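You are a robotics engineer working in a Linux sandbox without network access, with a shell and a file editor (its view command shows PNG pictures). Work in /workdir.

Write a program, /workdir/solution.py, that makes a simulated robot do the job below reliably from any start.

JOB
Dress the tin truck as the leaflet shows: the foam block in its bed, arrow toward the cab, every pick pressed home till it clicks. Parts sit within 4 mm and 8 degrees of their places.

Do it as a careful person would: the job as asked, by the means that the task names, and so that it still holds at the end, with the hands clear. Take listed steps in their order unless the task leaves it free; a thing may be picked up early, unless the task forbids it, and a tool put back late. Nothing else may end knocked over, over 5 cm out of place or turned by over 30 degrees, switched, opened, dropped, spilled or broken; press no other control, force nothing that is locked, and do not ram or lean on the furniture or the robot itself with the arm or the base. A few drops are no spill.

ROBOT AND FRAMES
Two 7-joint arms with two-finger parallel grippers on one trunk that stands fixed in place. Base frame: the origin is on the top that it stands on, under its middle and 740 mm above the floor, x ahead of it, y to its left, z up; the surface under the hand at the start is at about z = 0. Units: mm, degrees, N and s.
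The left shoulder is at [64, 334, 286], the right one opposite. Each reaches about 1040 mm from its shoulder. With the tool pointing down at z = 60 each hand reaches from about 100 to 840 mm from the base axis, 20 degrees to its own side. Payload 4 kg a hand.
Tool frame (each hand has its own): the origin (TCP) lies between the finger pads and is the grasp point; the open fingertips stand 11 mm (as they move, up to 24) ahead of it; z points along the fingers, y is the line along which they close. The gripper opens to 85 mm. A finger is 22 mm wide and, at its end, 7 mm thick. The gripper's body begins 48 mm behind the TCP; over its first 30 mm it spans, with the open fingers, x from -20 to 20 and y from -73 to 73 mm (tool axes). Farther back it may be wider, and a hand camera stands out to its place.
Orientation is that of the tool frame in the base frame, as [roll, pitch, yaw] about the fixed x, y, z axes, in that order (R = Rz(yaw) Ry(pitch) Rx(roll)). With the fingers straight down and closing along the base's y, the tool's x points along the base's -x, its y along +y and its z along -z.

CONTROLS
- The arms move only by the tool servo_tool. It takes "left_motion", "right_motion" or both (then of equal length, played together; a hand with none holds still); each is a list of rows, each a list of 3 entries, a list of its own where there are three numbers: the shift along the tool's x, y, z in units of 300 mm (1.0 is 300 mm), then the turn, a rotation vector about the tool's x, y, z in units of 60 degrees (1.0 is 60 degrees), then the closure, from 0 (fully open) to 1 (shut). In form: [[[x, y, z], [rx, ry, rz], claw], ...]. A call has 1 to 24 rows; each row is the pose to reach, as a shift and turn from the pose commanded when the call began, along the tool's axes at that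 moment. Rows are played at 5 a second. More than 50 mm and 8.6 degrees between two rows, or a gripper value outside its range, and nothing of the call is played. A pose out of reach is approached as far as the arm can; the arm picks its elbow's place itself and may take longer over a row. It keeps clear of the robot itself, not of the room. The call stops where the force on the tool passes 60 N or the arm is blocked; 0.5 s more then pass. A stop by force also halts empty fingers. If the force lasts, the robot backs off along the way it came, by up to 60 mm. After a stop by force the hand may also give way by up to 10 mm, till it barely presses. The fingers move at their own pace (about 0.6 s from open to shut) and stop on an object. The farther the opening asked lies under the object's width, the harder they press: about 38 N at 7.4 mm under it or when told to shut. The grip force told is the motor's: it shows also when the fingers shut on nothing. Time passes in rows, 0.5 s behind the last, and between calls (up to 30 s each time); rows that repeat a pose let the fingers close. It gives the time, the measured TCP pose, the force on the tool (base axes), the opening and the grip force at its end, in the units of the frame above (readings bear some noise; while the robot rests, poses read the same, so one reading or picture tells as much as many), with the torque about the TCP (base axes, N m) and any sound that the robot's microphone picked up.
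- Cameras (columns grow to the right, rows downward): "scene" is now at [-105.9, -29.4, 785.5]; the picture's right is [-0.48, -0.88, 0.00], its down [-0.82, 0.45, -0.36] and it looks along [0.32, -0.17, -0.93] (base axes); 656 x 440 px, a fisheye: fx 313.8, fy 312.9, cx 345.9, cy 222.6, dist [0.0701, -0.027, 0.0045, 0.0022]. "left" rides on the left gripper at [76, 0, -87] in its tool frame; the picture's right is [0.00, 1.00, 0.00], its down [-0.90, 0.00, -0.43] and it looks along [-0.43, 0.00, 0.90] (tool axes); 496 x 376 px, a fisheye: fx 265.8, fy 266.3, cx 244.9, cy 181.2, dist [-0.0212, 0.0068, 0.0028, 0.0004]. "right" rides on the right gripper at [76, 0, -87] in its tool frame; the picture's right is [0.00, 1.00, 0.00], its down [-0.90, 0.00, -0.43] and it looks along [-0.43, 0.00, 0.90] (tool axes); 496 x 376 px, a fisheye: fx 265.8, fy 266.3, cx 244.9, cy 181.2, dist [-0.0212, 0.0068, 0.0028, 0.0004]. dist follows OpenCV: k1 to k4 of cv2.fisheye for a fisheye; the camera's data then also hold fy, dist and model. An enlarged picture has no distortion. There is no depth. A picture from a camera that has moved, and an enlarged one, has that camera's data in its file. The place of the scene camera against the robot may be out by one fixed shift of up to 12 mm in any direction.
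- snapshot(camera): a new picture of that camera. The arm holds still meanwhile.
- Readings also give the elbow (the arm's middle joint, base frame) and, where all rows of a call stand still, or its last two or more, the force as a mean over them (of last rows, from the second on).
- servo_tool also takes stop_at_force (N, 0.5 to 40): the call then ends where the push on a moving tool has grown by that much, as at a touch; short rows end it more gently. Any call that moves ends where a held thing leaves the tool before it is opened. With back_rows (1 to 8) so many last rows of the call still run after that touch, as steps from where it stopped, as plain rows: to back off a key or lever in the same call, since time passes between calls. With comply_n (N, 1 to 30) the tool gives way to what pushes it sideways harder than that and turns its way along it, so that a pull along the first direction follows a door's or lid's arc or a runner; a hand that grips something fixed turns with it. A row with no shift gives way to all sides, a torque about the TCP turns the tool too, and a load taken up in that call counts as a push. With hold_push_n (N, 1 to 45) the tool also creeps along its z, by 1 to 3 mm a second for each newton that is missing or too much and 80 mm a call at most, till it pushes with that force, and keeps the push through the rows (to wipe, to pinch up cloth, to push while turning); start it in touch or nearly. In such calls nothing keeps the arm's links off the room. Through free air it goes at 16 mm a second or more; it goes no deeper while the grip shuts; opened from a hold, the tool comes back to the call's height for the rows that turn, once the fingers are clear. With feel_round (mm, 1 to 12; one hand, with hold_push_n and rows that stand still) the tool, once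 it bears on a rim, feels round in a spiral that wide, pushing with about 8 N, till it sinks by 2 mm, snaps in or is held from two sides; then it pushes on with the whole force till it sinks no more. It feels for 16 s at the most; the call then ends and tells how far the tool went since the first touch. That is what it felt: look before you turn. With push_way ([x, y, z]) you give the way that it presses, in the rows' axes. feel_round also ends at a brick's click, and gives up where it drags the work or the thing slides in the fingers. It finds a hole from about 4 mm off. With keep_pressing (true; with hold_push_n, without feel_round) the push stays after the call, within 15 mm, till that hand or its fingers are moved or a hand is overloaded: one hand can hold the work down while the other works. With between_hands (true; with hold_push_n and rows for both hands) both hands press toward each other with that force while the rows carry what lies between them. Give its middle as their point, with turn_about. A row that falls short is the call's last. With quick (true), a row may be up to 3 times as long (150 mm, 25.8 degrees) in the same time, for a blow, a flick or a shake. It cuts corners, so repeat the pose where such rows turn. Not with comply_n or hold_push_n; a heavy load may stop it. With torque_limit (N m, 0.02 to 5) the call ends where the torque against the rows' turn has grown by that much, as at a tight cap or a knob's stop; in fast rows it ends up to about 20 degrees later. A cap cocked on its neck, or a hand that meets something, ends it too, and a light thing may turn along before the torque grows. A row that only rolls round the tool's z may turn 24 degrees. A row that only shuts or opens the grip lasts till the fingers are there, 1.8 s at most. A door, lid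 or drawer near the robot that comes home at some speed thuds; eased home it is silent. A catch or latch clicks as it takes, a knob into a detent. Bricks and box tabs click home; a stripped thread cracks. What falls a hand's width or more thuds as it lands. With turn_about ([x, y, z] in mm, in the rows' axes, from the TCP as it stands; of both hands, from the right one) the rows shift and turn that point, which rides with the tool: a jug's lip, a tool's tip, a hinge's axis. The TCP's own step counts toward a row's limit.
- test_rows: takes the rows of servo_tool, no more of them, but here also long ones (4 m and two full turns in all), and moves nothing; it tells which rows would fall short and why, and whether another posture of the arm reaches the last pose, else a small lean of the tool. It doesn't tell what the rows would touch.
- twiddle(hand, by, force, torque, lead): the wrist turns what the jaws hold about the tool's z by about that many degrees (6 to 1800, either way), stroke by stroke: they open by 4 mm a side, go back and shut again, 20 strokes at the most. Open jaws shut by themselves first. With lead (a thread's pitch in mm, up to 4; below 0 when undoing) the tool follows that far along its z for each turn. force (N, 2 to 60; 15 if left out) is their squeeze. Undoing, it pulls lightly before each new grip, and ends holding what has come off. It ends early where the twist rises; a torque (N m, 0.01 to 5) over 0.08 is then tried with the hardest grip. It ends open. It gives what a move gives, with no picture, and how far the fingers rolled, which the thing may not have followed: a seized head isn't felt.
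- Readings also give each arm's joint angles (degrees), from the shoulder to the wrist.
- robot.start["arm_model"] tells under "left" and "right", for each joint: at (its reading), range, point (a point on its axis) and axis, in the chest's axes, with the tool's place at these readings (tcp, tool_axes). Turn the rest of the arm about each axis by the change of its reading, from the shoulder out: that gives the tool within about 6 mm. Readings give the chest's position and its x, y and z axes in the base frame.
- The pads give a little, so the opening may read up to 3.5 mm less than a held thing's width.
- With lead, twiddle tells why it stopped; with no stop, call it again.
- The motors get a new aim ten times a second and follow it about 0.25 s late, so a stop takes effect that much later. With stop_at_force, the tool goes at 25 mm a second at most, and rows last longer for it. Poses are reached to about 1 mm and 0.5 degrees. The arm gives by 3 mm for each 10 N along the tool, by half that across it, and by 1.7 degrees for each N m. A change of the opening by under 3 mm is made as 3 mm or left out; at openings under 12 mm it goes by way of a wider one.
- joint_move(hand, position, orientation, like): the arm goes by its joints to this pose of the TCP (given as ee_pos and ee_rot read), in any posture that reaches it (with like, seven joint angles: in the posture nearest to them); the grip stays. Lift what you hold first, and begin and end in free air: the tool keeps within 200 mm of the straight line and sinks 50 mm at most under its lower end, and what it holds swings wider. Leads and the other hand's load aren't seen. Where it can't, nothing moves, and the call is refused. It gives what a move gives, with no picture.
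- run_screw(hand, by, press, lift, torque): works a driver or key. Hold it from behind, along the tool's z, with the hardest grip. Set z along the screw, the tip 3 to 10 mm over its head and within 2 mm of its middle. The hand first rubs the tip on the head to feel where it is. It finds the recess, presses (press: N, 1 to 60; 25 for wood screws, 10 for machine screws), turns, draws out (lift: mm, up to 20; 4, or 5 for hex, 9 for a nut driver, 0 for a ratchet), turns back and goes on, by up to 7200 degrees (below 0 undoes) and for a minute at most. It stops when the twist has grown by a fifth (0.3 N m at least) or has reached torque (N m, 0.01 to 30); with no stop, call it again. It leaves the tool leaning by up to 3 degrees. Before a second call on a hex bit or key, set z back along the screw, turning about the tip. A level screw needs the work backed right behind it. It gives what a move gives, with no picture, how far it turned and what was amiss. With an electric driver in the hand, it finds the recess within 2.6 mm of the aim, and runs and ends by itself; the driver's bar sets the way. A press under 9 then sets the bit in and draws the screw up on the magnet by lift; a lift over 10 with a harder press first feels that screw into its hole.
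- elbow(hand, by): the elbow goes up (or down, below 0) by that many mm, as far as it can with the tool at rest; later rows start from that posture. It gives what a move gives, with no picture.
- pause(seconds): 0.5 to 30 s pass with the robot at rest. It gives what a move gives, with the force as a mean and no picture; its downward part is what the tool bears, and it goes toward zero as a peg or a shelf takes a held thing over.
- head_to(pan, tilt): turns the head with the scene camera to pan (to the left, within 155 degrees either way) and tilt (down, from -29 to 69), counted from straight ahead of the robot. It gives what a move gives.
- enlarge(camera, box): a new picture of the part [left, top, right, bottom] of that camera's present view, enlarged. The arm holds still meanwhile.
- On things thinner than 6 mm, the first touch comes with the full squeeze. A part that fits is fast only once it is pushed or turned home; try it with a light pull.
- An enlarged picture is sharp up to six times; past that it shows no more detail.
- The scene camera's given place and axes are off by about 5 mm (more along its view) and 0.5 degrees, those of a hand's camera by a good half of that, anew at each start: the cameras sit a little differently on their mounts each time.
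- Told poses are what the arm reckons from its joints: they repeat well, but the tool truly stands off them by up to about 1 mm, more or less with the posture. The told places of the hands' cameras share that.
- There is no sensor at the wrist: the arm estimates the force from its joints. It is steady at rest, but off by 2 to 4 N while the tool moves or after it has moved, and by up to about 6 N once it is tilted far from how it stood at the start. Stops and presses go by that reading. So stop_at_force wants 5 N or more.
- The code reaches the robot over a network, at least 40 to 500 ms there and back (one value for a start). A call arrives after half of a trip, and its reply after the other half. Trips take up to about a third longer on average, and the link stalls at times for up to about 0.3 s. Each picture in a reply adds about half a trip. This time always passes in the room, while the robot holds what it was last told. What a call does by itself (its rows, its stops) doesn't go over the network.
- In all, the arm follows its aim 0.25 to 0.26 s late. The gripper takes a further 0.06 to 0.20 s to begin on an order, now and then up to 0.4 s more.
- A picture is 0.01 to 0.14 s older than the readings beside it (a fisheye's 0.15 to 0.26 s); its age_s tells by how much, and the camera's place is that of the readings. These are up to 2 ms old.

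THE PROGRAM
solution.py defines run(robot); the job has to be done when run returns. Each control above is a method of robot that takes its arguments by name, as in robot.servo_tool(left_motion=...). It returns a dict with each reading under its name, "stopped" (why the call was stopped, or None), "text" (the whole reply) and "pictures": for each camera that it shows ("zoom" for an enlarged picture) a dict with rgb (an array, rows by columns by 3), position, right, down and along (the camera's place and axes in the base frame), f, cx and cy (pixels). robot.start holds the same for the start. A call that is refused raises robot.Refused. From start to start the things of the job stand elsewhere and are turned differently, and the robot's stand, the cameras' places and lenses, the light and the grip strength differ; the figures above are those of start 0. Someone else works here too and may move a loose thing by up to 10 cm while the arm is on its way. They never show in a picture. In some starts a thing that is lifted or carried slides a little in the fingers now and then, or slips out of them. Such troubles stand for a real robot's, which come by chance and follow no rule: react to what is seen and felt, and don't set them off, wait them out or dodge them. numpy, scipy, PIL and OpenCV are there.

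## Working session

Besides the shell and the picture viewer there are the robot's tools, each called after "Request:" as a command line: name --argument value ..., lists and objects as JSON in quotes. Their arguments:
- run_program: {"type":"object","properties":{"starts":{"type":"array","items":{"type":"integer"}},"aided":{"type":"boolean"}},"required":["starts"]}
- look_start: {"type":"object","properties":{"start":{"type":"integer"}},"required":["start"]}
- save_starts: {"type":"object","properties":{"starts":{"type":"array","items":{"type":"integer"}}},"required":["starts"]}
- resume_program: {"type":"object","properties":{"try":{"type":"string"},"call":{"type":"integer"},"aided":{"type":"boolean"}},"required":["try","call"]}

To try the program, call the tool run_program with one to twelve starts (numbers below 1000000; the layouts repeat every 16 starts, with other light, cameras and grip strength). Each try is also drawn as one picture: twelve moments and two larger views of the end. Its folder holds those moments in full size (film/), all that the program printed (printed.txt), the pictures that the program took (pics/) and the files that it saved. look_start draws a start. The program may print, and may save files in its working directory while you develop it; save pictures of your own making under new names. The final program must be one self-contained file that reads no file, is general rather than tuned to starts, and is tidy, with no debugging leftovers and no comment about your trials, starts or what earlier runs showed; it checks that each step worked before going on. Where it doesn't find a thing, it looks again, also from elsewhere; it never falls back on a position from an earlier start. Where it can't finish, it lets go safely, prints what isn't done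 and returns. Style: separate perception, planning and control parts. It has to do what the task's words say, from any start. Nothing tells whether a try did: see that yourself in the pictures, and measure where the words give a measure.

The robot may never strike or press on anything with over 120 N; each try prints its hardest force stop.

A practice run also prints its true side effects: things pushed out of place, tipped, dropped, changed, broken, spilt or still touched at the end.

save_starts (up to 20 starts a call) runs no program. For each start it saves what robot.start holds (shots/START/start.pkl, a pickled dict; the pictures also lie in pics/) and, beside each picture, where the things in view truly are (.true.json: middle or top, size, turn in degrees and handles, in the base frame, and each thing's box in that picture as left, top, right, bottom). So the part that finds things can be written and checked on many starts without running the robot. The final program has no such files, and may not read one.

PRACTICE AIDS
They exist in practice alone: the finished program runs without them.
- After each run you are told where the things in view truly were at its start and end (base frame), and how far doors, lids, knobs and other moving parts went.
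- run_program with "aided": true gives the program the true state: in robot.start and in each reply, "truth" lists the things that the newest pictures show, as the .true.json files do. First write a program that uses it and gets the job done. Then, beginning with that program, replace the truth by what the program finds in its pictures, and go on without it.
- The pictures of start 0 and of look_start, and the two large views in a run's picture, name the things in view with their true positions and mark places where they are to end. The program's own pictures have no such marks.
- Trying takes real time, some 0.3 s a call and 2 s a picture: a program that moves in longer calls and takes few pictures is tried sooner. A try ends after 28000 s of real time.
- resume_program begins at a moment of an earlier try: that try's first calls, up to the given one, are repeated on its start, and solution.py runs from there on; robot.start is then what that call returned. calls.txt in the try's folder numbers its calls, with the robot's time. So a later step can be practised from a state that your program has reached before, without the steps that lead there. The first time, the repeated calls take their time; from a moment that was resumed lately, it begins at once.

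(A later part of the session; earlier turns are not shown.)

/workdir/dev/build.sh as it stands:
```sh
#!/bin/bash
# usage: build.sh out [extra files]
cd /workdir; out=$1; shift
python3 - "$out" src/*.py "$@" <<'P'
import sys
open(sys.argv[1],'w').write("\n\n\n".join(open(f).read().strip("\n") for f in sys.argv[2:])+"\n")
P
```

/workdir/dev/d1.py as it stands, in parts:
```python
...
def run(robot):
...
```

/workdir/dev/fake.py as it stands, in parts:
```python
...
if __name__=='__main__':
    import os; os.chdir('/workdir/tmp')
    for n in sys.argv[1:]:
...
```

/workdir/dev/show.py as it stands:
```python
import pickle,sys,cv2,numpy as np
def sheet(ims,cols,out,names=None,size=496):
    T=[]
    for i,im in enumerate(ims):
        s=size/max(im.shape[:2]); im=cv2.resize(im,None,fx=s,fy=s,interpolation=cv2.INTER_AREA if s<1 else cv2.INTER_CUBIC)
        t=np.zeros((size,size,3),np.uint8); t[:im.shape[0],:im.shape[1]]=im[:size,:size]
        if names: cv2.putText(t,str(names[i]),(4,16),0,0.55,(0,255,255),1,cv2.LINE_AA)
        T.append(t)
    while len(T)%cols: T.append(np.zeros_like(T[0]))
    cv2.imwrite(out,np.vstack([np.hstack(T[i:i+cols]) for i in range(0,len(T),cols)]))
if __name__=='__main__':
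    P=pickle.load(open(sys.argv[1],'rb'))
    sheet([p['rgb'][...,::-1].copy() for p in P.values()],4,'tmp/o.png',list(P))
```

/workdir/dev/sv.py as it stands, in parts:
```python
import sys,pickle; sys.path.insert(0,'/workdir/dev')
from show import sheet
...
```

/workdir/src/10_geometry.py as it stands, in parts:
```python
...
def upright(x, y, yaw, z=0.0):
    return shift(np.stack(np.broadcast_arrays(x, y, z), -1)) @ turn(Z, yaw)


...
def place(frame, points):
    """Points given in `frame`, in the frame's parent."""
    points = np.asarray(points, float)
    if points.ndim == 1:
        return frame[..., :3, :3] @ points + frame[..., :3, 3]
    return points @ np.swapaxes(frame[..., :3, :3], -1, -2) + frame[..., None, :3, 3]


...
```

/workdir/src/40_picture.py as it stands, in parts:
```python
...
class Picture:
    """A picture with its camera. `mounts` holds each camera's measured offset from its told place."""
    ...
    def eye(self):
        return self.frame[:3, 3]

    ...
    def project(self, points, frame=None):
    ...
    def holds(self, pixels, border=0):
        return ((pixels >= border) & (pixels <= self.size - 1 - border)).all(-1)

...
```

Request:
run_program --starts '[16,17,18,19,20,21,23,24,27,28,29,31]' --aided true

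```text
start 16: the program ran to its end; ended at 45 s after 37 calls; force stops 0; side effects: none; picture: runs/013_start16/film.png
truly, at the start (base frame, mm): bare tin truck middle [345.0, -143.0, 124.0], turned 90.0 degrees; floral foam block middle [522.0, -605.0, 56.0], turned 48.0 degrees; orange blossom pick middle [290.0, -412.0, 23.0], turned 167.0 degrees; orange blossom pick middle [502.0, 217.0, 23.0], turned -72.0 degrees; purple blossom pick middle [542.0, -373.0, 23.0], turned -157.0 degrees; purple blossom pick middle [594.0, -12.0, 23.0], turned 119.0 degrees; yellow blossom pick middle [467.0, -428.0, 23.0], turned -90.0 degrees; short red leaf pick middle [392.0, -406.0, 6.0], turned -165.0 degrees; short red leaf pick middle [438.0, 98.0, 6.0], turned 136.0 degrees; tall green leaf pick middle [192.0, -519.0, 6.0], turned -160.0 degrees; tall green leaf pick middle [611.0, -435.0, 6.0], turned -166.0 degrees; pink pumpkin pick middle [208.0, -698.0, 27.0], turned -115.0 degrees; cream pumpkin pick middle [591.0, 67.0, 26.0], turned -93.0 degrees; black sign pick middle [266.0, -591.0, 69.0], turned 98.0 degrees; bare truck rear wheels middle [345.0, -285.0, 40.0], turned to -0.0 degrees (shut 0.0, open 360.0); bare truck front wheels middle [345.0, -10.0, 40.0], turned to -0.0 degrees (shut 0.0, open 360.0)
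truly, at the end (base frame, mm): bare tin truck middle [345.0, -143.0, 124.0], turned 90.0 degrees; floral foam block middle [522.0, -605.0, 56.0], turned 48.0 degrees; orange blossom pick middle [290.0, -412.0, 23.0], turned 167.0 degrees; orange blossom pick middle [502.0, 217.0, 23.0], turned -72.0 degrees; purple blossom pick middle [542.0, -373.0, 23.0], turned -157.0 degrees; purple blossom pick middle [594.0, -12.0, 23.0], turned 119.0 degrees; yellow blossom pick middle [467.0, -428.0, 23.0], turned -90.0 degrees; short red leaf pick middle [438.0, 98.0, 6.0], turned 136.0 degrees; tall green leaf pick middle [192.0, -519.0, 6.0], turned -160.0 degrees; tall green leaf pick middle [611.0, -435.0, 6.0], turned -166.0 degrees; pink pumpkin pick middle [208.0, -698.0, 27.0], turned -115.0 degrees; cream pumpkin pick middle [591.0, 67.0, 26.0], turned -93.0 degrees; black sign pick middle [266.0, -591.0, 69.0], turned 98.0 degrees; bare truck front wheels middle [345.0, -10.0, 40.0], turned to -0.0 degrees (shut 0.0, open 360.0); bare truck rear wheels middle [345.0, -285.0, 40.0], turned to -0.0 degrees (shut 0.0, open 360.0)
truly, parts that move: bare truck rear wheels turns from 0 (shut) to 360 (open) degrees: -0 at the start, -0 to -0 on the way, -0 at the end; bare truck front wheels turns from 0 (shut) to 360 (open) degrees: -0 at the start, -0 to -0 on the way, -0 at the end

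start 17: the program ran to its end; ended at 36 s after 32 calls; force stops 0; side effects: none; picture: runs/013_start17/film.png
truly, at the start (base frame, mm): bare tin truck middle [245.0, -143.0, 124.0], turned 90.0 degrees; floral foam block middle [458.0, -562.0, 56.0], turned 73.0 degrees; orange blossom pick middle [488.0, -116.0, 23.0], turned -79.0 degrees; orange blossom pick middle [503.0, 16.0, 23.0], turned 145.0 degrees; purple blossom pick middle [339.0, -616.0, 23.0], turned 21.0 degrees; purple blossom pick middle [502.0, -353.0, 23.0], turned 61.0 degrees; yellow blossom pick middle [392.0, -356.0, 23.0], turned -5.0 degrees; short red leaf pick middle [119.0, -557.0, 6.0], turned -161.0 degrees; short red leaf pick middle [402.0, 256.0, 6.0], turned -36.0 degrees; tall green leaf pick middle [213.0, -531.0, 43.0], turned -134.0 degrees; tall green leaf pick middle [148.0, -634.0, 6.0], turned 179.0 degrees; pink pumpkin pick middle [134.0, -487.0, 28.0], turned -9.0 degrees; cream pumpkin pick middle [392.0, 161.0, 26.0], turned 49.0 degrees; black sign pick middle [197.0, -550.0, 69.0], turned 90.0 degrees; square pick rack middle [235.0, -550.0, 17.0], turned 90.0 degrees; truck leaflet middle [-67.0, -643.0, 133.0], turned 92.0 degrees
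truly, at the end (base frame, mm): bare tin truck middle [245.0, -143.0, 124.0], turned 90.0 degrees; floral foam block middle [458.0, -562.0, 56.0], turned 73.0 degrees; orange blossom pick middle [488.0, -116.0, 23.0], turned -79.0 degrees; orange blossom pick middle [503.0, 16.0, 23.0], turned 145.0 degrees; purple blossom pick middle [339.0, -616.0, 23.0], turned 21.0 degrees; purple blossom pick middle [502.0, -353.0, 23.0], turned 61.0 degrees; yellow blossom pick middle [392.0, -356.0, 23.0], turned -5.0 degrees; short red leaf pick middle [119.0, -557.0, 6.0], turned -161.0 degrees; short red leaf pick middle [402.0, 256.0, 6.0], turned -36.0 degrees; tall green leaf pick middle [213.0, -531.0, 43.0], turned -134.0 degrees; tall green leaf pick middle [148.0, -634.0, 6.0], turned 179.0 degrees; pink pumpkin pick middle [134.0, -487.0, 28.0], turned -9.0 degrees; cream pumpkin pick middle [392.0, 161.0, 26.0], turned 49.0 degrees; black sign pick middle [197.0, -550.0, 69.0], turned 90.0 degrees; bare truck front wheels middle [245.0, -10.0, 40.0], turned to -0.0 degrees (shut 0.0, open 360.0); bare truck rear wheels middle [245.0, -285.0, 40.0], turned to -0.0 degrees (shut 0.0, open 360.0)
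truly, parts that move: bare truck front wheels turns from 0 (shut) to 360 (open) degrees: -0 at the start, -0 to -0 on the way, -0 at the end; bare truck rear wheels turns from 0 (shut) to 360 (open) degrees: -0 at the start, -0 to -0 on the way, -0 at the end

start 18: the program ran to its end; ended at 48 s after 36 calls; force stops 0; side effects: none; picture: runs/013_start18/film.png
truly, at the start (base frame, mm): bare tin truck middle [295.0, -143.0, 124.0], turned 90.0 degrees; floral foam block middle [476.0, -478.0, 56.0], turned -93.0 degrees; orange blossom pick middle [491.0, -356.0, 16.0], turned -69.0 degrees; orange blossom pick middle [498.0, 234.0, 23.0], turned 160.0 degrees; purple blossom pick middle [462.0, -629.0, 23.0], turned 49.0 degrees; purple blossom pick middle [528.0, -230.0, 23.0], turned -63.0 degrees; yellow blossom pick middle [529.0, -92.0, 23.0], turned 59.0 degrees; short red leaf pick middle [314.0, -408.0, 6.0], turned 97.0 degrees; short red leaf pick middle [307.0, 195.0, 6.0], turned 117.0 degrees; tall green leaf pick middle [243.0, -659.0, 6.0], turned -103.0 degrees; tall green leaf pick middle [249.0, -429.0, 6.0], turned 91.0 degrees; pink pumpkin pick middle [161.0, -493.0, 27.0], turned 77.0 degrees; cream pumpkin pick middle [544.0, 35.0, 26.0], turned -180.0 degrees; black sign pick middle [255.0, -549.0, 69.0], turned 88.0 degrees; bare truck rear wheels middle [295.0, -285.0, 40.0], turned to 0.0 degrees (shut 0.0, open 360.0); bare truck front wheels middle [295.0, -10.0, 40.0], turned to 0.0 degrees (shut 0.0, open 360.0)
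truly, at the end (base frame, mm): bare tin truck middle [295.0, -143.0, 124.0], turned 90.0 degrees; floral foam block middle [476.0, -478.0, 56.0], turned -93.0 degrees; orange blossom pick middle [491.0, -356.0, 16.0], turned -69.0 degrees; orange blossom pick middle [498.0, 234.0, 23.0], turned 160.0 degrees; purple blossom pick middle [462.0, -629.0, 23.0], turned 49.0 degrees; purple blossom pick middle [528.0, -230.0, 23.0], turned -63.0 degrees; yellow blossom pick middle [529.0, -92.0, 23.0], turned 59.0 degrees; short red leaf pick middle [307.0, 195.0, 6.0], turned 117.0 degrees; tall green leaf pick middle [243.0, -659.0, 6.0], turned -103.0 degrees; tall green leaf pick middle [249.0, -429.0, 6.0], turned 91.0 degrees; pink pumpkin pick middle [161.0, -493.0, 27.0], turned 77.0 degrees; cream pumpkin pick middle [544.0, 35.0, 26.0], turned -180.0 degrees; black sign pick middle [255.0, -549.0, 69.0], turned 88.0 degrees; bare truck front wheels middle [295.0, -10.0, 40.0], turned to 0.0 degrees (shut 0.0, open 360.0); bare truck rear wheels middle [295.0, -285.0, 40.0], turned to 0.0 degrees (shut 0.0, open 360.0)
truly, parts that move: bare truck rear wheels turns from 0 (shut) to 360 (open) degrees: 0 at the start, 0 to 0 on the way, 0 at the end; bare truck front wheels turns from 0 (shut) to 360 (open) degrees: 0 at the start, 0 to 0 on the way, 0 at the end

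start 19: the program ran to its end; ended at 42 s after 33 calls; force stops 0; side effects: none; picture: runs/013_start19/film.png
truly, at the start (base frame, mm): bare tin truck middle [245.0, -143.0, 124.0], turned 90.0 degrees; floral foam block middle [454.0, -539.0, 56.0], turned -112.0 degrees; orange blossom pick middle [408.0, -316.0, 34.0], turned 11.0 degrees; orange blossom pick middle [481.0, 26.0, 23.0], turned -99.0 degrees; purple blossom pick middle [119.0, -694.0, 23.0], turned 133.0 degrees; purple blossom pick middle [226.0, 145.0, 23.0], turned -23.0 degrees; yellow blossom pick middle [471.0, -262.0, 32.0], turned -130.0 degrees; short red leaf pick middle [120.0, -568.0, 6.0], turned -44.0 degrees; short red leaf pick middle [500.0, -129.0, 6.0], turned -18.0 degrees; tall green leaf pick middle [385.0, -387.0, 6.0], turned -127.0 degrees; tall green leaf pick middle [281.0, -380.0, 6.0], turned -149.0 degrees; pink pumpkin pick middle [122.0, -485.0, 27.0], turned 137.0 degrees; cream pumpkin pick middle [501.0, -320.0, 26.0], turned -133.0 degrees; black sign pick middle [197.0, -550.0, 69.0], turned 90.0 degrees; square pick rack middle [235.0, -550.0, 17.0], turned 90.0 degrees; long pick rack middle [410.0, -100.0, 17.0], turned 90.0 degrees
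truly, at the end (base frame, mm): bare tin truck middle [245.0, -143.0, 124.0], turned 90.0 degrees; floral foam block middle [454.0, -539.0, 56.0], turned -112.0 degrees; orange blossom pick middle [408.0, -316.0, 34.0], turned 11.0 degrees; orange blossom pick middle [481.0, 26.0, 23.0], turned -99.0 degrees; purple blossom pick middle [119.0, -694.0, 23.0], turned 133.0 degrees; purple blossom pick middle [226.0, 145.0, 23.0], turned -23.0 degrees; yellow blossom pick middle [471.0, -262.0, 32.0], turned -130.0 degrees; short red leaf pick middle [120.0, -568.0, 6.0], turned -44.0 degrees; short red leaf pick middle [500.0, -129.0, 6.0], turned -18.0 degrees; tall green leaf pick middle [385.0, -387.0, 6.0], turned -127.0 degrees; pink pumpkin pick middle [122.0, -485.0, 27.0], turned 137.0 degrees; cream pumpkin pick middle [501.0, -320.0, 26.0], turned -133.0 degrees; black sign pick middle [197.0, -550.0, 69.0], turned 90.0 degrees; bare truck front wheels middle [245.0, -10.0, 40.0], turned to -0.0 degrees (shut 0.0, open 360.0); bare truck rear wheels middle [245.0, -285.0, 40.0], turned to -0.0 degrees (shut 0.0, open 360.0)
truly, parts that move: bare truck front wheels turns from 0 (shut) to 360 (open) degrees: -0 at the start, -0 to -0 on the way, -0 at the end; bare truck rear wheels turns from 0 (shut) to 360 (open) degrees: -0 at the start, -0 to -0 on the way, -0 at the end

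start 20: the program ran to its end; ended at 39 s after 32 calls; force stops 0; side effects: none; picture: runs/013_start20/film.png
truly, at the start (base frame, mm): bare tin truck middle [295.0, -143.0, 124.0], turned 90.0 degrees; floral foam block middle [426.0, -489.0, 56.0], turned 85.0 degrees; orange blossom pick middle [543.0, -27.0, 23.0], turned -84.0 degrees; orange blossom pick middle [560.0, -129.0, 23.0], turned -139.0 degrees; purple blossom pick middle [150.0, -561.0, 23.0], turned -118.0 degrees; purple blossom pick middle [317.0, 153.0, 23.0], turned 80.0 degrees; yellow blossom pick middle [555.0, -254.0, 23.0], turned 42.0 degrees; short red leaf pick middle [416.0, -656.0, 6.0], turned 28.0 degrees; short red leaf pick middle [471.0, 179.0, 6.0], turned -83.0 degrees; tall green leaf pick middle [206.0, -686.0, 6.0], turned -96.0 degrees; tall green leaf pick middle [431.0, -329.0, 6.0], turned 88.0 degrees; pink pumpkin pick middle [258.0, -721.0, 27.0], turned 101.0 degrees; cream pumpkin pick middle [551.0, -391.0, 26.0], turned 122.0 degrees; black sign pick middle [247.0, -550.0, 69.0], turned 90.0 degrees; long pick rack middle [460.0, -100.0, 17.0], turned 90.0 degrees; bare truck front wheels middle [295.0, -10.0, 40.0], turned to -0.0 degrees (shut 0.0, open 360.0)
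truly, at the end (base frame, mm): bare tin truck middle [295.0, -143.0, 124.0], turned 90.0 degrees; floral foam block middle [426.0, -489.0, 56.0], turned 85.0 degrees; orange blossom pick middle [543.0, -27.0, 23.0], turned -84.0 degrees; orange blossom pick middle [560.0, -129.0, 23.0], turned -139.0 degrees; purple blossom pick middle [150.0, -561.0, 23.0], turned -118.0 degrees; purple blossom pick middle [317.0, 153.0, 23.0], turned 80.0 degrees; yellow blossom pick middle [555.0, -254.0, 23.0], turned 42.0 degrees; short red leaf pick middle [416.0, -656.0, 6.0], turned 28.0 degrees; short red leaf pick middle [471.0, 179.0, 6.0], turned -83.0 degrees; tall green leaf pick middle [206.0, -686.0, 6.0], turned -96.0 degrees; tall green leaf pick middle [431.0, -329.0, 6.0], turned 88.0 degrees; pink pumpkin pick middle [258.0, -721.0, 27.0], turned 101.0 degrees; cream pumpkin pick middle [551.0, -391.0, 26.0], turned 122.0 degrees; black sign pick middle [247.0, -550.0, 69.0], turned 90.0 degrees; bare truck front wheels middle [295.0, -10.0, 40.0], turned to -0.0 degrees (shut 0.0, open 360.0)
truly, parts that move: bare truck front wheels turns from 0 (shut) to 360 (open) degrees: -0 at the start, -0 to -0 on the way, -0 at the end; bare truck rear wheels turns from 0 (shut) to 360 (open) degrees: -0 at the start, -0 to -0 on the way, -0 at the end

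start 21: the program ran to its end; ended at 36 s after 32 calls; force stops 0; side effects: none; picture: runs/013_start21/film.png
truly, at the start (base frame, mm): bare tin truck middle [247.0, -160.0, 124.0], turned 90.0 degrees; floral foam block middle [508.0, -574.0, 56.0], turned -4.0 degrees; orange blossom pick middle [380.0, -394.0, 23.0], turned -2.0 degrees; orange blossom pick middle [579.0, -113.0, 23.0], turned 62.0 degrees; purple blossom pick middle [544.0, -359.0, 23.0], turned -171.0 degrees; purple blossom pick middle [481.0, 239.0, 23.0], turned -41.0 degrees; yellow blossom pick middle [567.0, -224.0, 23.0], turned 115.0 degrees; short red leaf pick middle [245.0, -755.0, 6.0], turned -52.0 degrees; short red leaf pick middle [329.0, 122.0, 6.0], turned 101.0 degrees; tall green leaf pick middle [210.0, -535.0, 6.0], turned 164.0 degrees; tall green leaf pick middle [595.0, -426.0, 5.0], turned 58.0 degrees; pink pumpkin pick middle [372.0, -550.0, 51.0], turned 90.0 degrees; cream pumpkin pick middle [597.0, 59.0, 26.0], turned -5.0 degrees; black sign pick middle [297.0, -550.0, 69.0], turned 90.0 degrees; square pick rack middle [335.0, -550.0, 17.0], turned 90.0 degrees; long pick rack middle [510.0, -100.0, 17.0], turned 90.0 degrees
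truly, at the end (base frame, mm): bare tin truck middle [247.0, -160.0, 124.0], turned 90.0 degrees; floral foam block middle [508.0, -574.0, 56.0], turned -4.0 degrees; orange blossom pick middle [380.0, -394.0, 23.0], turned -2.0 degrees; orange blossom pick middle [579.0, -113.0, 23.0], turned 62.0 degrees; purple blossom pick middle [544.0, -359.0, 23.0], turned -171.0 degrees; purple blossom pick middle [481.0, 239.0, 23.0], turned -41.0 degrees; yellow blossom pick middle [567.0, -224.0, 23.0], turned 115.0 degrees; short red leaf pick middle [245.0, -755.0, 6.0], turned -52.0 degrees; short red leaf pick middle [329.0, 122.0, 6.0], turned 101.0 degrees; tall green leaf pick middle [210.0, -535.0, 6.0], turned 164.0 degrees; tall green leaf pick middle [595.0, -426.0, 5.0], turned 58.0 degrees; pink pumpkin pick middle [372.0, -550.0, 51.0], turned 90.0 degrees; cream pumpkin pick middle [597.0, 59.0, 26.0], turned -5.0 degrees; black sign pick middle [297.0, -550.0, 69.0], turned 90.0 degrees; bare truck front wheels middle [246.0, -27.0, 40.0], turned to -0.0 degrees (shut 0.0, open 360.0); bare truck rear wheels middle [248.0, -302.0, 40.0], turned to -0.0 degrees (shut 0.0, open 360.0)
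truly, parts that move: bare truck rear wheels turns from 0 (shut) to 360 (open) degrees: -0 at the start, -0 to -0 on the way, -0 at the end; bare truck front wheels turns from 0 (shut) to 360 (open) degrees: -0 at the start, -0 to -0 on the way, -0 at the end

start 23: the program ran to its end; ended at 41 s after 32 calls; force stops 0; side effects: none; picture: runs/013_start23/film.png
truly, at the start (base frame, mm): bare tin truck middle [245.0, -143.0, 124.0], turned 90.0 degrees; floral foam block middle [447.0, -495.0, 56.0], turned 93.0 degrees; orange blossom pick middle [406.0, -263.0, 41.0], turned 92.0 degrees; orange blossom pick middle [495.0, -181.0, 23.0], turned 32.0 degrees; purple blossom pick middle [338.0, -891.0, 33.0], turned 155.0 degrees; purple blossom pick middle [486.0, 17.0, 23.0], turned 11.0 degrees; yellow blossom pick middle [278.0, -402.0, 23.0], turned 95.0 degrees; short red leaf pick middle [396.0, -343.0, 6.0], turned 46.0 degrees; short red leaf pick middle [415.0, 152.0, 6.0], turned 66.0 degrees; tall green leaf pick middle [382.0, -676.0, 6.0], turned -5.0 degrees; tall green leaf pick middle [487.0, -305.0, 6.0], turned -158.0 degrees; pink pumpkin pick middle [150.0, -715.0, 27.0], turned -89.0 degrees; cream pumpkin pick middle [451.0, -104.0, 24.0], turned 50.0 degrees; black sign pick middle [197.0, -550.0, 69.0], turned 90.0 degrees; square pick rack middle [235.0, -550.0, 17.0], turned 90.0 degrees; long pick rack middle [400.0, -76.0, 17.0], turned 92.0 degrees
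truly, at the end (base frame, mm): bare tin truck middle [245.0, -143.0, 124.0], turned 90.0 degrees; floral foam block middle [447.0, -495.0, 56.0], turned 93.0 degrees; orange blossom pick middle [406.0, -263.0, 41.0], turned 92.0 degrees; orange blossom pick middle [495.0, -181.0, 23.0], turned 32.0 degrees; purple blossom pick middle [338.0, -891.0, 33.0], turned 155.0 degrees; purple blossom pick middle [486.0, 17.0, 23.0], turned 11.0 degrees; yellow blossom pick middle [278.0, -402.0, 23.0], turned 95.0 degrees; short red leaf pick middle [396.0, -343.0, 6.0], turned 46.0 degrees; short red leaf pick middle [415.0, 152.0, 6.0], turned 66.0 degrees; tall green leaf pick middle [382.0, -676.0, 6.0], turned -5.0 degrees; tall green leaf pick middle [487.0, -305.0, 6.0], turned -158.0 degrees; pink pumpkin pick middle [150.0, -715.0, 27.0], turned -89.0 degrees; cream pumpkin pick middle [451.0, -104.0, 24.0], turned 50.0 degrees; black sign pick middle [197.0, -550.0, 69.0], turned 90.0 degrees; bare truck front wheels middle [245.0, -10.0, 40.0], turned to -0.0 degrees (shut 0.0, open 360.0); bare truck rear wheels middle [245.0, -285.0, 40.0], turned to -0.0 degrees (shut 0.0, open 360.0)
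truly, parts that move: bare truck rear wheels turns from 0 (shut) to 360 (open) degrees: -0 at the start, -0 to -0 on the way, -0 at the end; bare truck front wheels turns from 0 (shut) to 360 (open) degrees: -0 at the start, -0 to -0 on the way, -0 at the end

start 24: the program ran to its end; ended at 40 s after 32 calls; force stops 0; side effects: none; picture: runs/013_start24/film.png
truly, at the start (base frame, mm): bare tin truck middle [245.0, -143.0, 124.0], turned 90.0 degrees; floral foam block middle [440.0, -533.0, 56.0], turned 73.0 degrees; orange blossom pick middle [493.0, -333.0, 23.0], turned 95.0 degrees; orange blossom pick middle [251.0, 144.0, 23.0], turned 9.0 degrees; purple blossom pick middle [421.0, -356.0, 23.0], turned 25.0 degrees; purple blossom pick middle [504.0, -142.0, 23.0], turned -61.0 degrees; yellow blossom pick middle [507.0, -239.0, 23.0], turned -154.0 degrees; short red leaf pick middle [206.0, -398.0, 6.0], turned 58.0 degrees; short red leaf pick middle [375.0, -60.0, 32.0], turned -146.0 degrees; tall green leaf pick middle [162.0, -733.0, 6.0], turned -147.0 degrees; tall green leaf pick middle [320.0, -705.0, 6.0], turned 83.0 degrees; pink pumpkin pick middle [103.0, -534.0, 27.0], turned -136.0 degrees; cream pumpkin pick middle [410.0, -138.0, 49.0], turned 90.0 degrees; black sign pick middle [211.0, -541.0, 69.0], turned 82.0 degrees; long pick rack middle [410.0, -100.0, 17.0], turned 90.0 degrees; square pick rack middle [248.0, -546.0, 17.0], turned 82.0 degrees
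truly, at the end (base frame, mm): bare tin truck middle [245.0, -143.0, 124.0], turned 90.0 degrees; floral foam block middle [440.0, -533.0, 56.0], turned 73.0 degrees; orange blossom pick middle [493.0, -333.0, 23.0], turned 95.0 degrees; orange blossom pick middle [251.0, 144.0, 23.0], turned 9.0 degrees; purple blossom pick middle [421.0, -356.0, 23.0], turned 25.0 degrees; purple blossom pick middle [504.0, -142.0, 23.0], turned -61.0 degrees; yellow blossom pick middle [507.0, -239.0, 23.0], turned -154.0 degrees; short red leaf pick middle [206.0, -398.0, 6.0], turned 58.0 degrees; short red leaf pick middle [375.0, -60.0, 32.0], turned -146.0 degrees; tall green leaf pick middle [162.0, -733.0, 6.0], turned -147.0 degrees; tall green leaf pick middle [320.0, -705.0, 6.0], turned 83.0 degrees; pink pumpkin pick middle [103.0, -534.0, 27.0], turned -136.0 degrees; cream pumpkin pick middle [410.0, -138.0, 49.0], turned 90.0 degrees; black sign pick middle [211.0, -541.0, 69.0], turned 82.0 degrees; bare truck front wheels middle [245.0, -10.0, 40.0], turned to -0.0 degrees (shut 0.0, open 360.0); bare truck rear wheels middle [245.0, -285.0, 40.0], turned to -0.0 degrees (shut 0.0, open 360.0)
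truly, parts that move: bare truck rear wheels turns from 0 (shut) to 360 (open) degrees: -0 at the start, -0 to -0 on the way, -0 at the end; bare truck front wheels turns from 0 (shut) to 360 (open) degrees: -0 at the start, -0 to -0 on the way, -0 at the end

start 27: the program ran to its end; ended at 45 s after 31 calls; force stops 0; side effects: none; picture: runs/013_start27/film.png
truly, at the start (base frame, mm): bare tin truck middle [295.0, -93.0, 124.0], turned 90.0 degrees; floral foam block middle [488.0, -568.0, 56.0], turned -95.0 degrees; orange blossom pick middle [558.0, -71.0, 23.0], turned 149.0 degrees; orange blossom pick middle [446.0, 276.0, 23.0], turned -162.0 degrees; purple blossom pick middle [549.0, -317.0, 23.0], turned 64.0 degrees; purple blossom pick middle [558.0, -175.0, 23.0], turned 166.0 degrees; yellow blossom pick middle [494.0, -25.0, 41.0], turned 82.0 degrees; short red leaf pick middle [381.0, -585.0, 6.0], turned 173.0 degrees; short red leaf pick middle [387.0, 254.0, 6.0], turned 83.0 degrees; tall green leaf pick middle [413.0, -344.0, 6.0], turned -39.0 degrees; tall green leaf pick middle [237.0, -647.0, 6.0], turned 71.0 degrees; pink pumpkin pick middle [158.0, -399.0, 23.0], turned -15.0 degrees; cream pumpkin pick middle [529.0, 81.0, 26.0], turned -150.0 degrees; black sign pick middle [211.0, -456.0, 69.0], turned 92.0 degrees; bare truck rear wheels middle [295.0, -235.0, 40.0], turned to -0.0 degrees (shut 0.0, open 360.0); bare truck front wheels middle [295.0, 40.0, 40.0], turned to -0.0 degrees (shut 0.0, open 360.0)
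truly, at the end (base frame, mm): bare tin truck middle [295.0, -93.0, 124.0], turned 90.0 degrees; floral foam block middle [488.0, -568.0, 56.0], turned -95.0 degrees; orange blossom pick middle [558.0, -71.0, 23.0], turned 149.0 degrees; orange blossom pick middle [446.0, 276.0, 23.0], turned -162.0 degrees; purple blossom pick middle [549.0, -317.0, 23.0], turned 64.0 degrees; purple blossom pick middle [558.0, -175.0, 23.0], turned 166.0 degrees; yellow blossom pick middle [494.0, -25.0, 41.0], turned 82.0 degrees; short red leaf pick middle [381.0, -585.0, 6.0], turned 173.0 degrees; short red leaf pick middle [387.0, 254.0, 6.0], turned 83.0 degrees; tall green leaf pick middle [413.0, -344.0, 6.0], turned -39.0 degrees; tall green leaf pick middle [237.0, -647.0, 6.0], turned 71.0 degrees; pink pumpkin pick middle [158.0, -399.0, 23.0], turned -15.0 degrees; cream pumpkin pick middle [529.0, 81.0, 26.0], turned -150.0 degrees; black sign pick middle [211.0, -456.0, 69.0], turned 92.0 degrees; bare truck front wheels middle [295.0, 40.0, 40.0], turned to -0.0 degrees (shut 0.0, open 360.0); bare truck rear wheels middle [295.0, -235.0, 40.0], turned to -0.0 degrees (shut 0.0, open 360.0)
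truly, parts that move: bare truck rear wheels turns from 0 (shut) to 360 (open) degrees: -0 at the start, -0 to -0 on the way, -0 at the end; bare truck front wheels turns from 0 (shut) to 360 (open) degrees: -0 at the start, -0 to -0 on the way, -0 at the end

start 28: the program ran to its end; ended at 39 s after 33 calls; force stops 0; side effects: none; picture: runs/013_start28/film.png
truly, at the start (base frame, mm): bare tin truck middle [245.0, -142.0, 124.0], turned 90.0 degrees; floral foam block middle [374.0, -508.0, 56.0], turned 94.0 degrees; orange blossom pick middle [363.0, -405.0, 32.0], turned 175.0 degrees; orange blossom pick middle [511.0, -174.0, 23.0], turned -179.0 degrees; purple blossom pick middle [338.0, -649.0, 23.0], turned -147.0 degrees; purple blossom pick middle [402.0, 161.0, 23.0], turned 90.0 degrees; yellow blossom pick middle [483.0, -363.0, 23.0], turned 97.0 degrees; short red leaf pick middle [115.0, -539.0, 6.0], turned 173.0 degrees; short red leaf pick middle [411.0, 231.0, 6.0], turned 84.0 degrees; tall green leaf pick middle [194.0, -707.0, 6.0], turned 40.0 degrees; tall green leaf pick middle [377.0, -384.0, 6.0], turned -101.0 degrees; pink pumpkin pick middle [189.0, -443.0, 51.0], turned 102.0 degrees; cream pumpkin pick middle [526.0, -78.0, 31.0], turned 18.0 degrees; black sign pick middle [197.0, -550.0, 69.0], turned 90.0 degrees; long pick rack middle [410.0, -100.0, 17.0], turned 90.0 degrees; truck leaflet middle [-54.0, -640.0, 133.0], turned 90.0 degrees
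truly, at the end (base frame, mm): bare tin truck middle [245.0, -142.0, 124.0], turned 90.0 degrees; floral foam block middle [374.0, -508.0, 56.0], turned 94.0 degrees; orange blossom pick middle [363.0, -405.0, 32.0], turned 175.0 degrees; orange blossom pick middle [511.0, -174.0, 23.0], turned -179.0 degrees; purple blossom pick middle [338.0, -649.0, 23.0], turned -147.0 degrees; purple blossom pick middle [402.0, 161.0, 23.0], turned 90.0 degrees; yellow blossom pick middle [483.0, -363.0, 23.0], turned 97.0 degrees; short red leaf pick middle [115.0, -539.0, 6.0], turned 173.0 degrees; short red leaf pick middle [411.0, 231.0, 6.0], turned 84.0 degrees; tall green leaf pick middle [194.0, -707.0, 6.0], turned 40.0 degrees; tall green leaf pick middle [377.0, -384.0, 6.0], turned -101.0 degrees; pink pumpkin pick middle [189.0, -443.0, 51.0], turned 102.0 degrees; cream pumpkin pick middle [526.0, -78.0, 31.0], turned 18.0 degrees; black sign pick middle [197.0, -550.0, 69.0], turned 90.0 degrees; bare truck front wheels middle [245.0, -10.0, 40.0], turned to -0.0 degrees (shut 0.0, open 360.0); bare truck rear wheels middle [245.0, -285.0, 40.0], turned to -0.0 degrees (shut 0.0, open 360.0)
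truly, parts that move: bare truck front wheels turns from 0 (shut) to 360 (open) degrees: -0 at the start, -0 to -0 on the way, -0 at the end; bare truck rear wheels turns from 0 (shut) to 360 (open) degrees: -0 at the start, -0 to -0 on the way, -0 at the end

start 29: the program ran to its end; ended at 45 s after 37 calls; force stops 0; side effects: none; picture: runs/013_start29/film.png
truly, at the start (base frame, mm): bare tin truck middle [295.0, -93.0, 124.0], turned 90.0 degrees; floral foam block middle [420.0, -421.0, 56.0], turned -89.0 degrees; orange blossom pick middle [271.0, -361.0, 23.0], turned -161.0 degrees; orange blossom pick middle [370.0, 221.0, 23.0], turned 59.0 degrees; purple blossom pick middle [541.0, -382.0, 23.0], turned -20.0 degrees; purple blossom pick middle [550.0, 102.0, 23.0], turned -152.0 degrees; yellow blossom pick middle [526.0, -253.0, 23.0], turned -121.0 degrees; short red leaf pick middle [422.0, -605.0, 6.0], turned 97.0 degrees; short red leaf pick middle [440.0, 54.0, 78.0], turned 47.0 degrees; tall green leaf pick middle [18.0, -149.0, 6.0], turned 44.0 degrees; tall green leaf pick middle [228.0, -670.0, 6.0], turned -104.0 degrees; pink pumpkin pick middle [154.0, -629.0, 27.0], turned -119.0 degrees; cream pumpkin pick middle [510.0, -52.0, 26.0], turned 145.0 degrees; black sign pick middle [247.0, -500.0, 69.0], turned 90.0 degrees; bare truck front wheels middle [295.0, 40.0, 40.0], turned to -0.0 degrees (shut 0.0, open 360.0); bare truck rear wheels middle [295.0, -235.0, 40.0], turned to -0.0 degrees (shut 0.0, open 360.0)
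truly, at the end (base frame, mm): bare tin truck middle [295.0, -93.0, 124.0], turned 90.0 degrees; floral foam block middle [420.0, -421.0, 56.0], turned -89.0 degrees; orange blossom pick middle [271.0, -361.0, 23.0], turned -161.0 degrees; orange blossom pick middle [370.0, 221.0, 23.0], turned 59.0 degrees; purple blossom pick middle [541.0, -382.0, 23.0], turned -20.0 degrees; purple blossom pick middle [550.0, 102.0, 23.0], turned -152.0 degrees; yellow blossom pick middle [526.0, -253.0, 23.0], turned -121.0 degrees; short red leaf pick middle [422.0, -605.0, 6.0], turned 97.0 degrees; short red leaf pick middle [440.0, 54.0, 78.0], turned 47.0 degrees; tall green leaf pick middle [18.0, -149.0, 6.0], turned 44.0 degrees; tall green leaf pick middle [228.0, -670.0, 6.0], turned -104.0 degrees; pink pumpkin pick middle [154.0, -629.0, 27.0], turned -119.0 degrees; cream pumpkin pick middle [510.0, -52.0, 26.0], turned 145.0 degrees; black sign pick middle [247.0, -500.0, 69.0], turned 90.0 degrees; bare truck front wheels middle [295.0, 40.0, 40.0], turned to -0.0 degrees (shut 0.0, open 360.0); bare truck rear wheels middle [295.0, -235.0, 40.0], turned to -0.0 degrees (shut 0.0, open 360.0)
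truly, parts that move: bare truck front wheels turns from 0 (shut) to 360 (open) degrees: -0 at the start, -0 to -0 on the way, -0 at the end; bare truck rear wheels turns from 0 (shut) to 360 (open) degrees: -0 at the start, -0 to -0 on the way, -0 at the end

start 31: the program ran to its end; ended at 44 s after 33 calls; force stops 0; side effects: none; picture: runs/013_start31/film.png
truly, at the start (base frame, mm): bare tin truck middle [295.0, -143.0, 124.0], turned 90.0 degrees; floral foam block middle [416.0, -474.0, 56.0], turned 177.0 degrees; orange blossom pick middle [473.0, -654.0, 23.0], turned -136.0 degrees; orange blossom pick middle [550.0, -131.0, 23.0], turned 70.0 degrees; purple blossom pick middle [286.0, -416.0, 23.0], turned 5.0 degrees; purple blossom pick middle [528.0, -294.0, 23.0], turned 131.0 degrees; yellow blossom pick middle [453.0, -351.0, 23.0], turned -42.0 degrees; short red leaf pick middle [274.0, -659.0, 78.0], turned 91.0 degrees; short red leaf pick middle [515.0, 34.0, 6.0], turned -160.0 degrees; tall green leaf pick middle [323.0, -728.0, 6.0], turned -110.0 degrees; tall green leaf pick middle [195.0, -398.0, 6.0], turned 27.0 degrees; pink pumpkin pick middle [249.0, -733.0, 28.0], turned 31.0 degrees; cream pumpkin pick middle [538.0, 222.0, 26.0], turned -89.0 degrees; black sign pick middle [197.0, -586.0, 69.0], turned 91.0 degrees; long pick rack middle [441.0, -24.0, 17.0], turned 90.0 degrees; truck leaflet middle [25.0, -656.0, 133.0], turned 93.0 degrees
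truly, at the end (base frame, mm): bare tin truck middle [295.0, -143.0, 124.0], turned 90.0 degrees; floral foam block middle [416.0, -474.0, 56.0], turned 177.0 degrees; orange blossom pick middle [473.0, -654.0, 23.0], turned -136.0 degrees; orange blossom pick middle [550.0, -131.0, 23.0], turned 70.0 degrees; purple blossom pick middle [528.0, -294.0, 23.0], turned 131.0 degrees; yellow blossom pick middle [453.0, -351.0, 23.0], turned -42.0 degrees; short red leaf pick middle [274.0, -659.0, 78.0], turned 91.0 degrees; short red leaf pick middle [515.0, 34.0, 6.0], turned -160.0 degrees; tall green leaf pick middle [323.0, -728.0, 6.0], turned -110.0 degrees; tall green leaf pick middle [195.0, -398.0, 6.0], turned 27.0 degrees; pink pumpkin pick middle [249.0, -733.0, 28.0], turned 31.0 degrees; cream pumpkin pick middle [538.0, 222.0, 26.0], turned -89.0 degrees; black sign pick middle [197.0, -586.0, 69.0], turned 91.0 degrees; bare truck front wheels middle [295.0, -10.0, 40.0], turned to -0.0 degrees (shut 0.0, open 360.0)
truly, parts that move: bare truck front wheels turns from 0 (shut) to 360 (open) degrees: -0 at the start, -0 to -0 on the way, -0 at the end; bare truck rear wheels turns from 0 (shut) to 360 (open) degrees: -0 at the start, -0 to -0 on the way, -0 at the end
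```

```bash
cd /workdir; cat > dev/data.py <<'E'
import sys,pickle,glob,json,numpy as np,cv2
sys.path[:0]=['/workdir','/workdir/dev']
import subprocess; subprocess.run(['/workdir/dev/build.sh','/workdir/tmp/lib.py']); sys.path.insert(0,'/workdir/tmp')
from lib import *
import lib
from show import sheet
def load(n,kind='zoom'):
    f=glob.glob(f'/workdir/runs/01[23]_start{n}/s.pkl')[0]; D=pickle.load(open(f,'rb'))
    mounts={c:np.eye(4) for c in('left','right','scene')}
    T=[]
    for d in D:
        for t in d['truth']:
            if 'size' in t and not any(u['name']==t['name'] and np.linalg.norm(np.subtract(u['centre'],t['centre']))<8 for u in T): T.append(t)
    return [Picture(d,d['camera'],mounts,d['tool']) for d in D if kind in(d['kind'],'all')],T
def tr(T,name): return [t for t in T if name in t['name']]
E
cat > tmp/c.py <<'E'
import sys; sys.path.insert(0,'/workdir/dev')
from data import *
def chroma(rgb):
    L=np.log(rgb.astype('f4')+6); return np.stack([L[...,0]-L[...,1],L[...,1]-L[...,2],L.mean(-1)],-1)
names={'orange':(0,140,255),'purple':(160,0,160),'yellow':(0,220,220),'red':(0,0,255),'green':(0,100,0),'pink':(200,150,255),'cream':(255,200,0),'foam':(0,255,0),'rack':(40,70,110),'tin truck':(255,0,0),'table':(0,0,0)}
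im=np.full((1000,1900,3),255,np.uint8); rng=np.random.default_rng(0)
for n in range(16,32):
    P,T=load(n); print(n,len(T),end=' ')
    for cam in('left','right'):
        Q=[p for p in P if p.camera==cam]
        allc=np.vstack([chroma(cv2.resize(p.rgb,None,fx=.2,fy=.2,interpolation=cv2.INTER_AREA)).reshape(-1,3) for p in Q])
        H,xe,ye=np.histogram2d(allc[:,0],allc[:,1],bins=[np.arange(-.3,.4,.01)]*2); H=cv2.GaussianBlur(H,(0,0),1.5); i,j=np.unravel_index(H.argmax(),H.shape); w=np.array([xe[i],ye[j]])+.005
        k=np.linalg.norm(allc[:,:2]-w,axis=1)<.02; l0=np.median(allc[k,2]); print(cam,np.round(w,2),round(np.exp(l0)),end=' ')
        for p in Q:
            C=chroma(cv2.GaussianBlur(p.rgb,(0,0),0.8))-np.r_[w,l0]
            for t in T:
                nm=[k for k in names if k in t['name']]
                if not nm or 'leaflet' in t['name']: continue
                nm=nm[0]; c=np.array(t['centre'],float); F=upright(c[0],c[1],t['yaw'])
                if nm in('red','green'):
                    if t['tilt']<85 or t['tilt']>95 or c[2]>8: continue
                    pts=place(F,np.c_[rng.uniform(-50,50,150)*1.6,rng.uniform(-3,3,150),np.full(150,5)])
                elif nm=='foam': pts=place(F,np.c_[rng.uniform(-70,70,40),rng.uniform(-30,30,40),rng.uniform(10,85,40)])
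                elif nm=='rack': pts=place(F,np.c_[rng.uniform(-90,90,30),rng.uniform(-25,25,30),np.full(30,30)])
                elif nm=='tin truck': pts=place(F,np.c_[rng.uniform(-190,190,30),rng.uniform(-50,50,30),np.full(30,90)])
                else: pts=c+rng.normal(size=(60,3))*6
                uv=p.project(pts); uv=uv[p.holds(uv,2)].astype(int)
                for v in C[uv[:,1],uv[:,0]]:
                    cv2.circle(im,(int(300+v[0]*450),int(700-v[1]*400)),1,names[nm],-1)
                    cv2.circle(im,(int(1450+v[2]*350),int(700-np.hypot(*v[:2])*400)),1,names[nm],-1)
    print()
for g in np.arange(-.5,1.6,.25):
    cv2.putText(im,str(g),(int(300+g*450),990),0,.5,0); cv2.putText(im,str(g),(0,int(700-g*400)),0,.5,0); cv2.putText(im,str(g-.5),(int(1450+(g-.5)*350),990),0,.5,0)
cv2.imwrite('tmp/o.png',im)
E
python3 tmp/c.py
```

```text
16 16 left [0.08 0.1 ] 122 right [0.09 0.09] 120 
17 17 left [0.09 0.08] 123 right [0.08 0.09] 175 
18 17 left [0.08 0.11] 114 right [0.05 0.09] 131 
19 16 left [0.07 0.14] 117 right [-0.01  0.06] 139 
20 17 left [0.08 0.15] 115 right [0.04 0.12] 110 
21 17 left [0.03 0.12] 105 right [0.04 0.09] 146 
22 16 left [0.15 0.16] 93 right [0.08 0.1 ] 128 
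23 17 left [0.09 0.11] 111 right [0.08 0.11] 147 
24 16 left [0.06 0.09] 99 right [0.09 0.08] 135 
25 16 left [0.09 0.12] 112 right [0.07 0.08] 112 
26 16 left [0.09 0.11] 102 right [0.09 0.09] 112 
27 17 left [0.08 0.12] 86 right [-0.04  0.05] 109 
28 17 left [0.11 0.12] 108 right [0.18 0.15] 147 
29 17 left [0.08 0.12] 124 right [0.05 0.06] 175 
30 17 left [0.05 0.09] 106 right [0.11 0.13] 106 
31 16 left [0.04 0.11] 88 right [0.01 0.08] 110 
```

View /workdir/tmp/o.png

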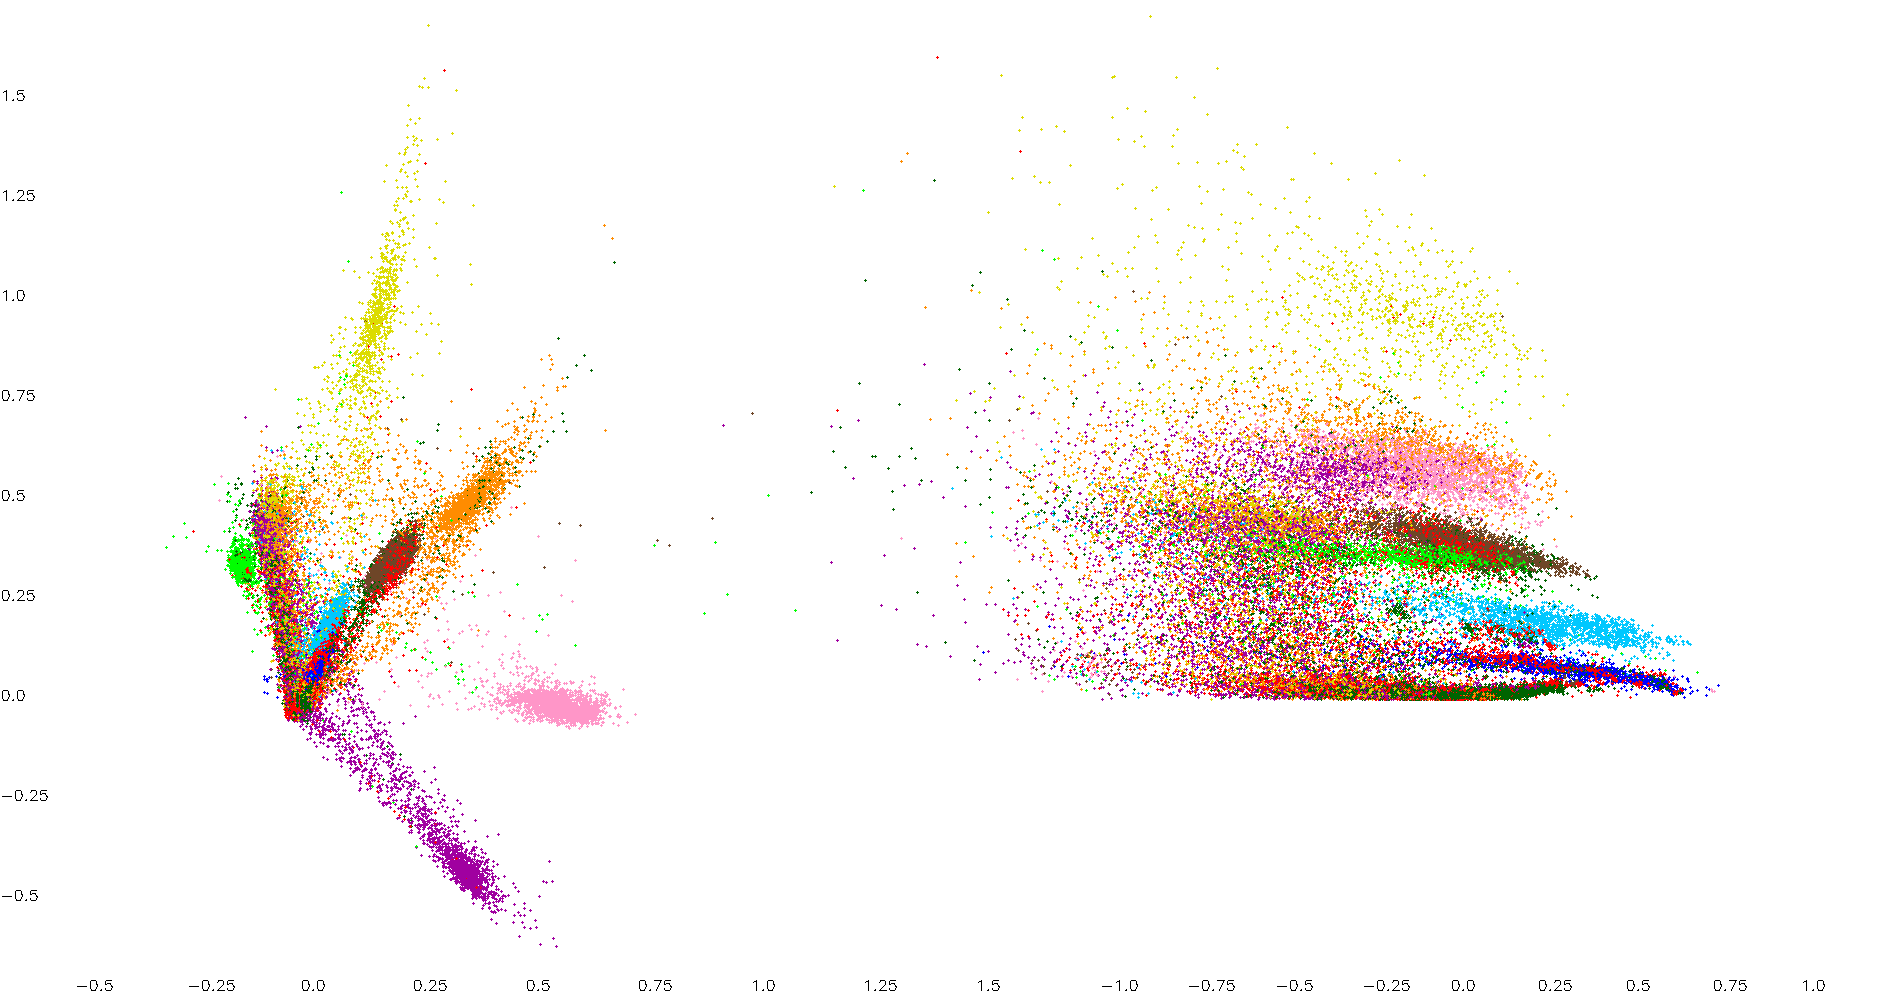

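```bash
cd /workdir; python3 - <<'E'
s=open('tmp/c.py').read()
s=s.replace("np.c_[rng.uniform(-50,50,150)*1.6,rng.uniform(-3,3,150),np.full(150,5)]","np.c_[rng.uniform(-6,6,150),rng.uniform(-80,80,150),np.full(150,5)]").replace("nm=nm[0];","nm=nm[0]\n                if nm not in('red','green','foam','pink','orange'): continue\n                pass;").replace("print(","(lambda *a,**k:0)(").replace("(1000,1900,3)","(1000,1000,3)")
exec(s)
a=cv2.imread('tmp/o.png')[250:800,150:900]
# truck rectified
P,T=load(30); t=tr(T,'tin truck')[0]; F=upright(t['centre'][0],t['centre'][1],t['yaw'])
def rect(p,z,S=2):
    U,V=np.meshgrid(np.arange(-240,240,1/S),np.arange(120,-120,-1/S)); uv=p.project(place(F,np.stack([U,V,U*0+z],-1).reshape(-1,3))).reshape(*U.shape,2).astype('f4')
    im=cv2.remap(p.rgb[...,::-1].copy(),uv[...,0],uv[...,1],cv2.INTER_CUBIC)
    for g in range(-200,201,50): cv2.line(im,((g+240)*S,0),((g+240)*S,8),(0,0,255))
    return im
cv2.imwrite('tmp/o.png',a)
E
ls runs/011_start0/film | head -3; python3 - <<'E'
import cv2,numpy as np
a=cv2.imread('/workdir/tmp/leaflet.png'); print(a.shape)
b=cv2.imread('/workdir/tmp/o.png')
c=a[250:750,150:1300]
cv2.imwrite('/workdir/tmp/o.png',np.hstack([b[:500],c]))
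E
```

```text
00_0s.png
01_0s.png
02_0s.png
(1700, 2300, 3)
```

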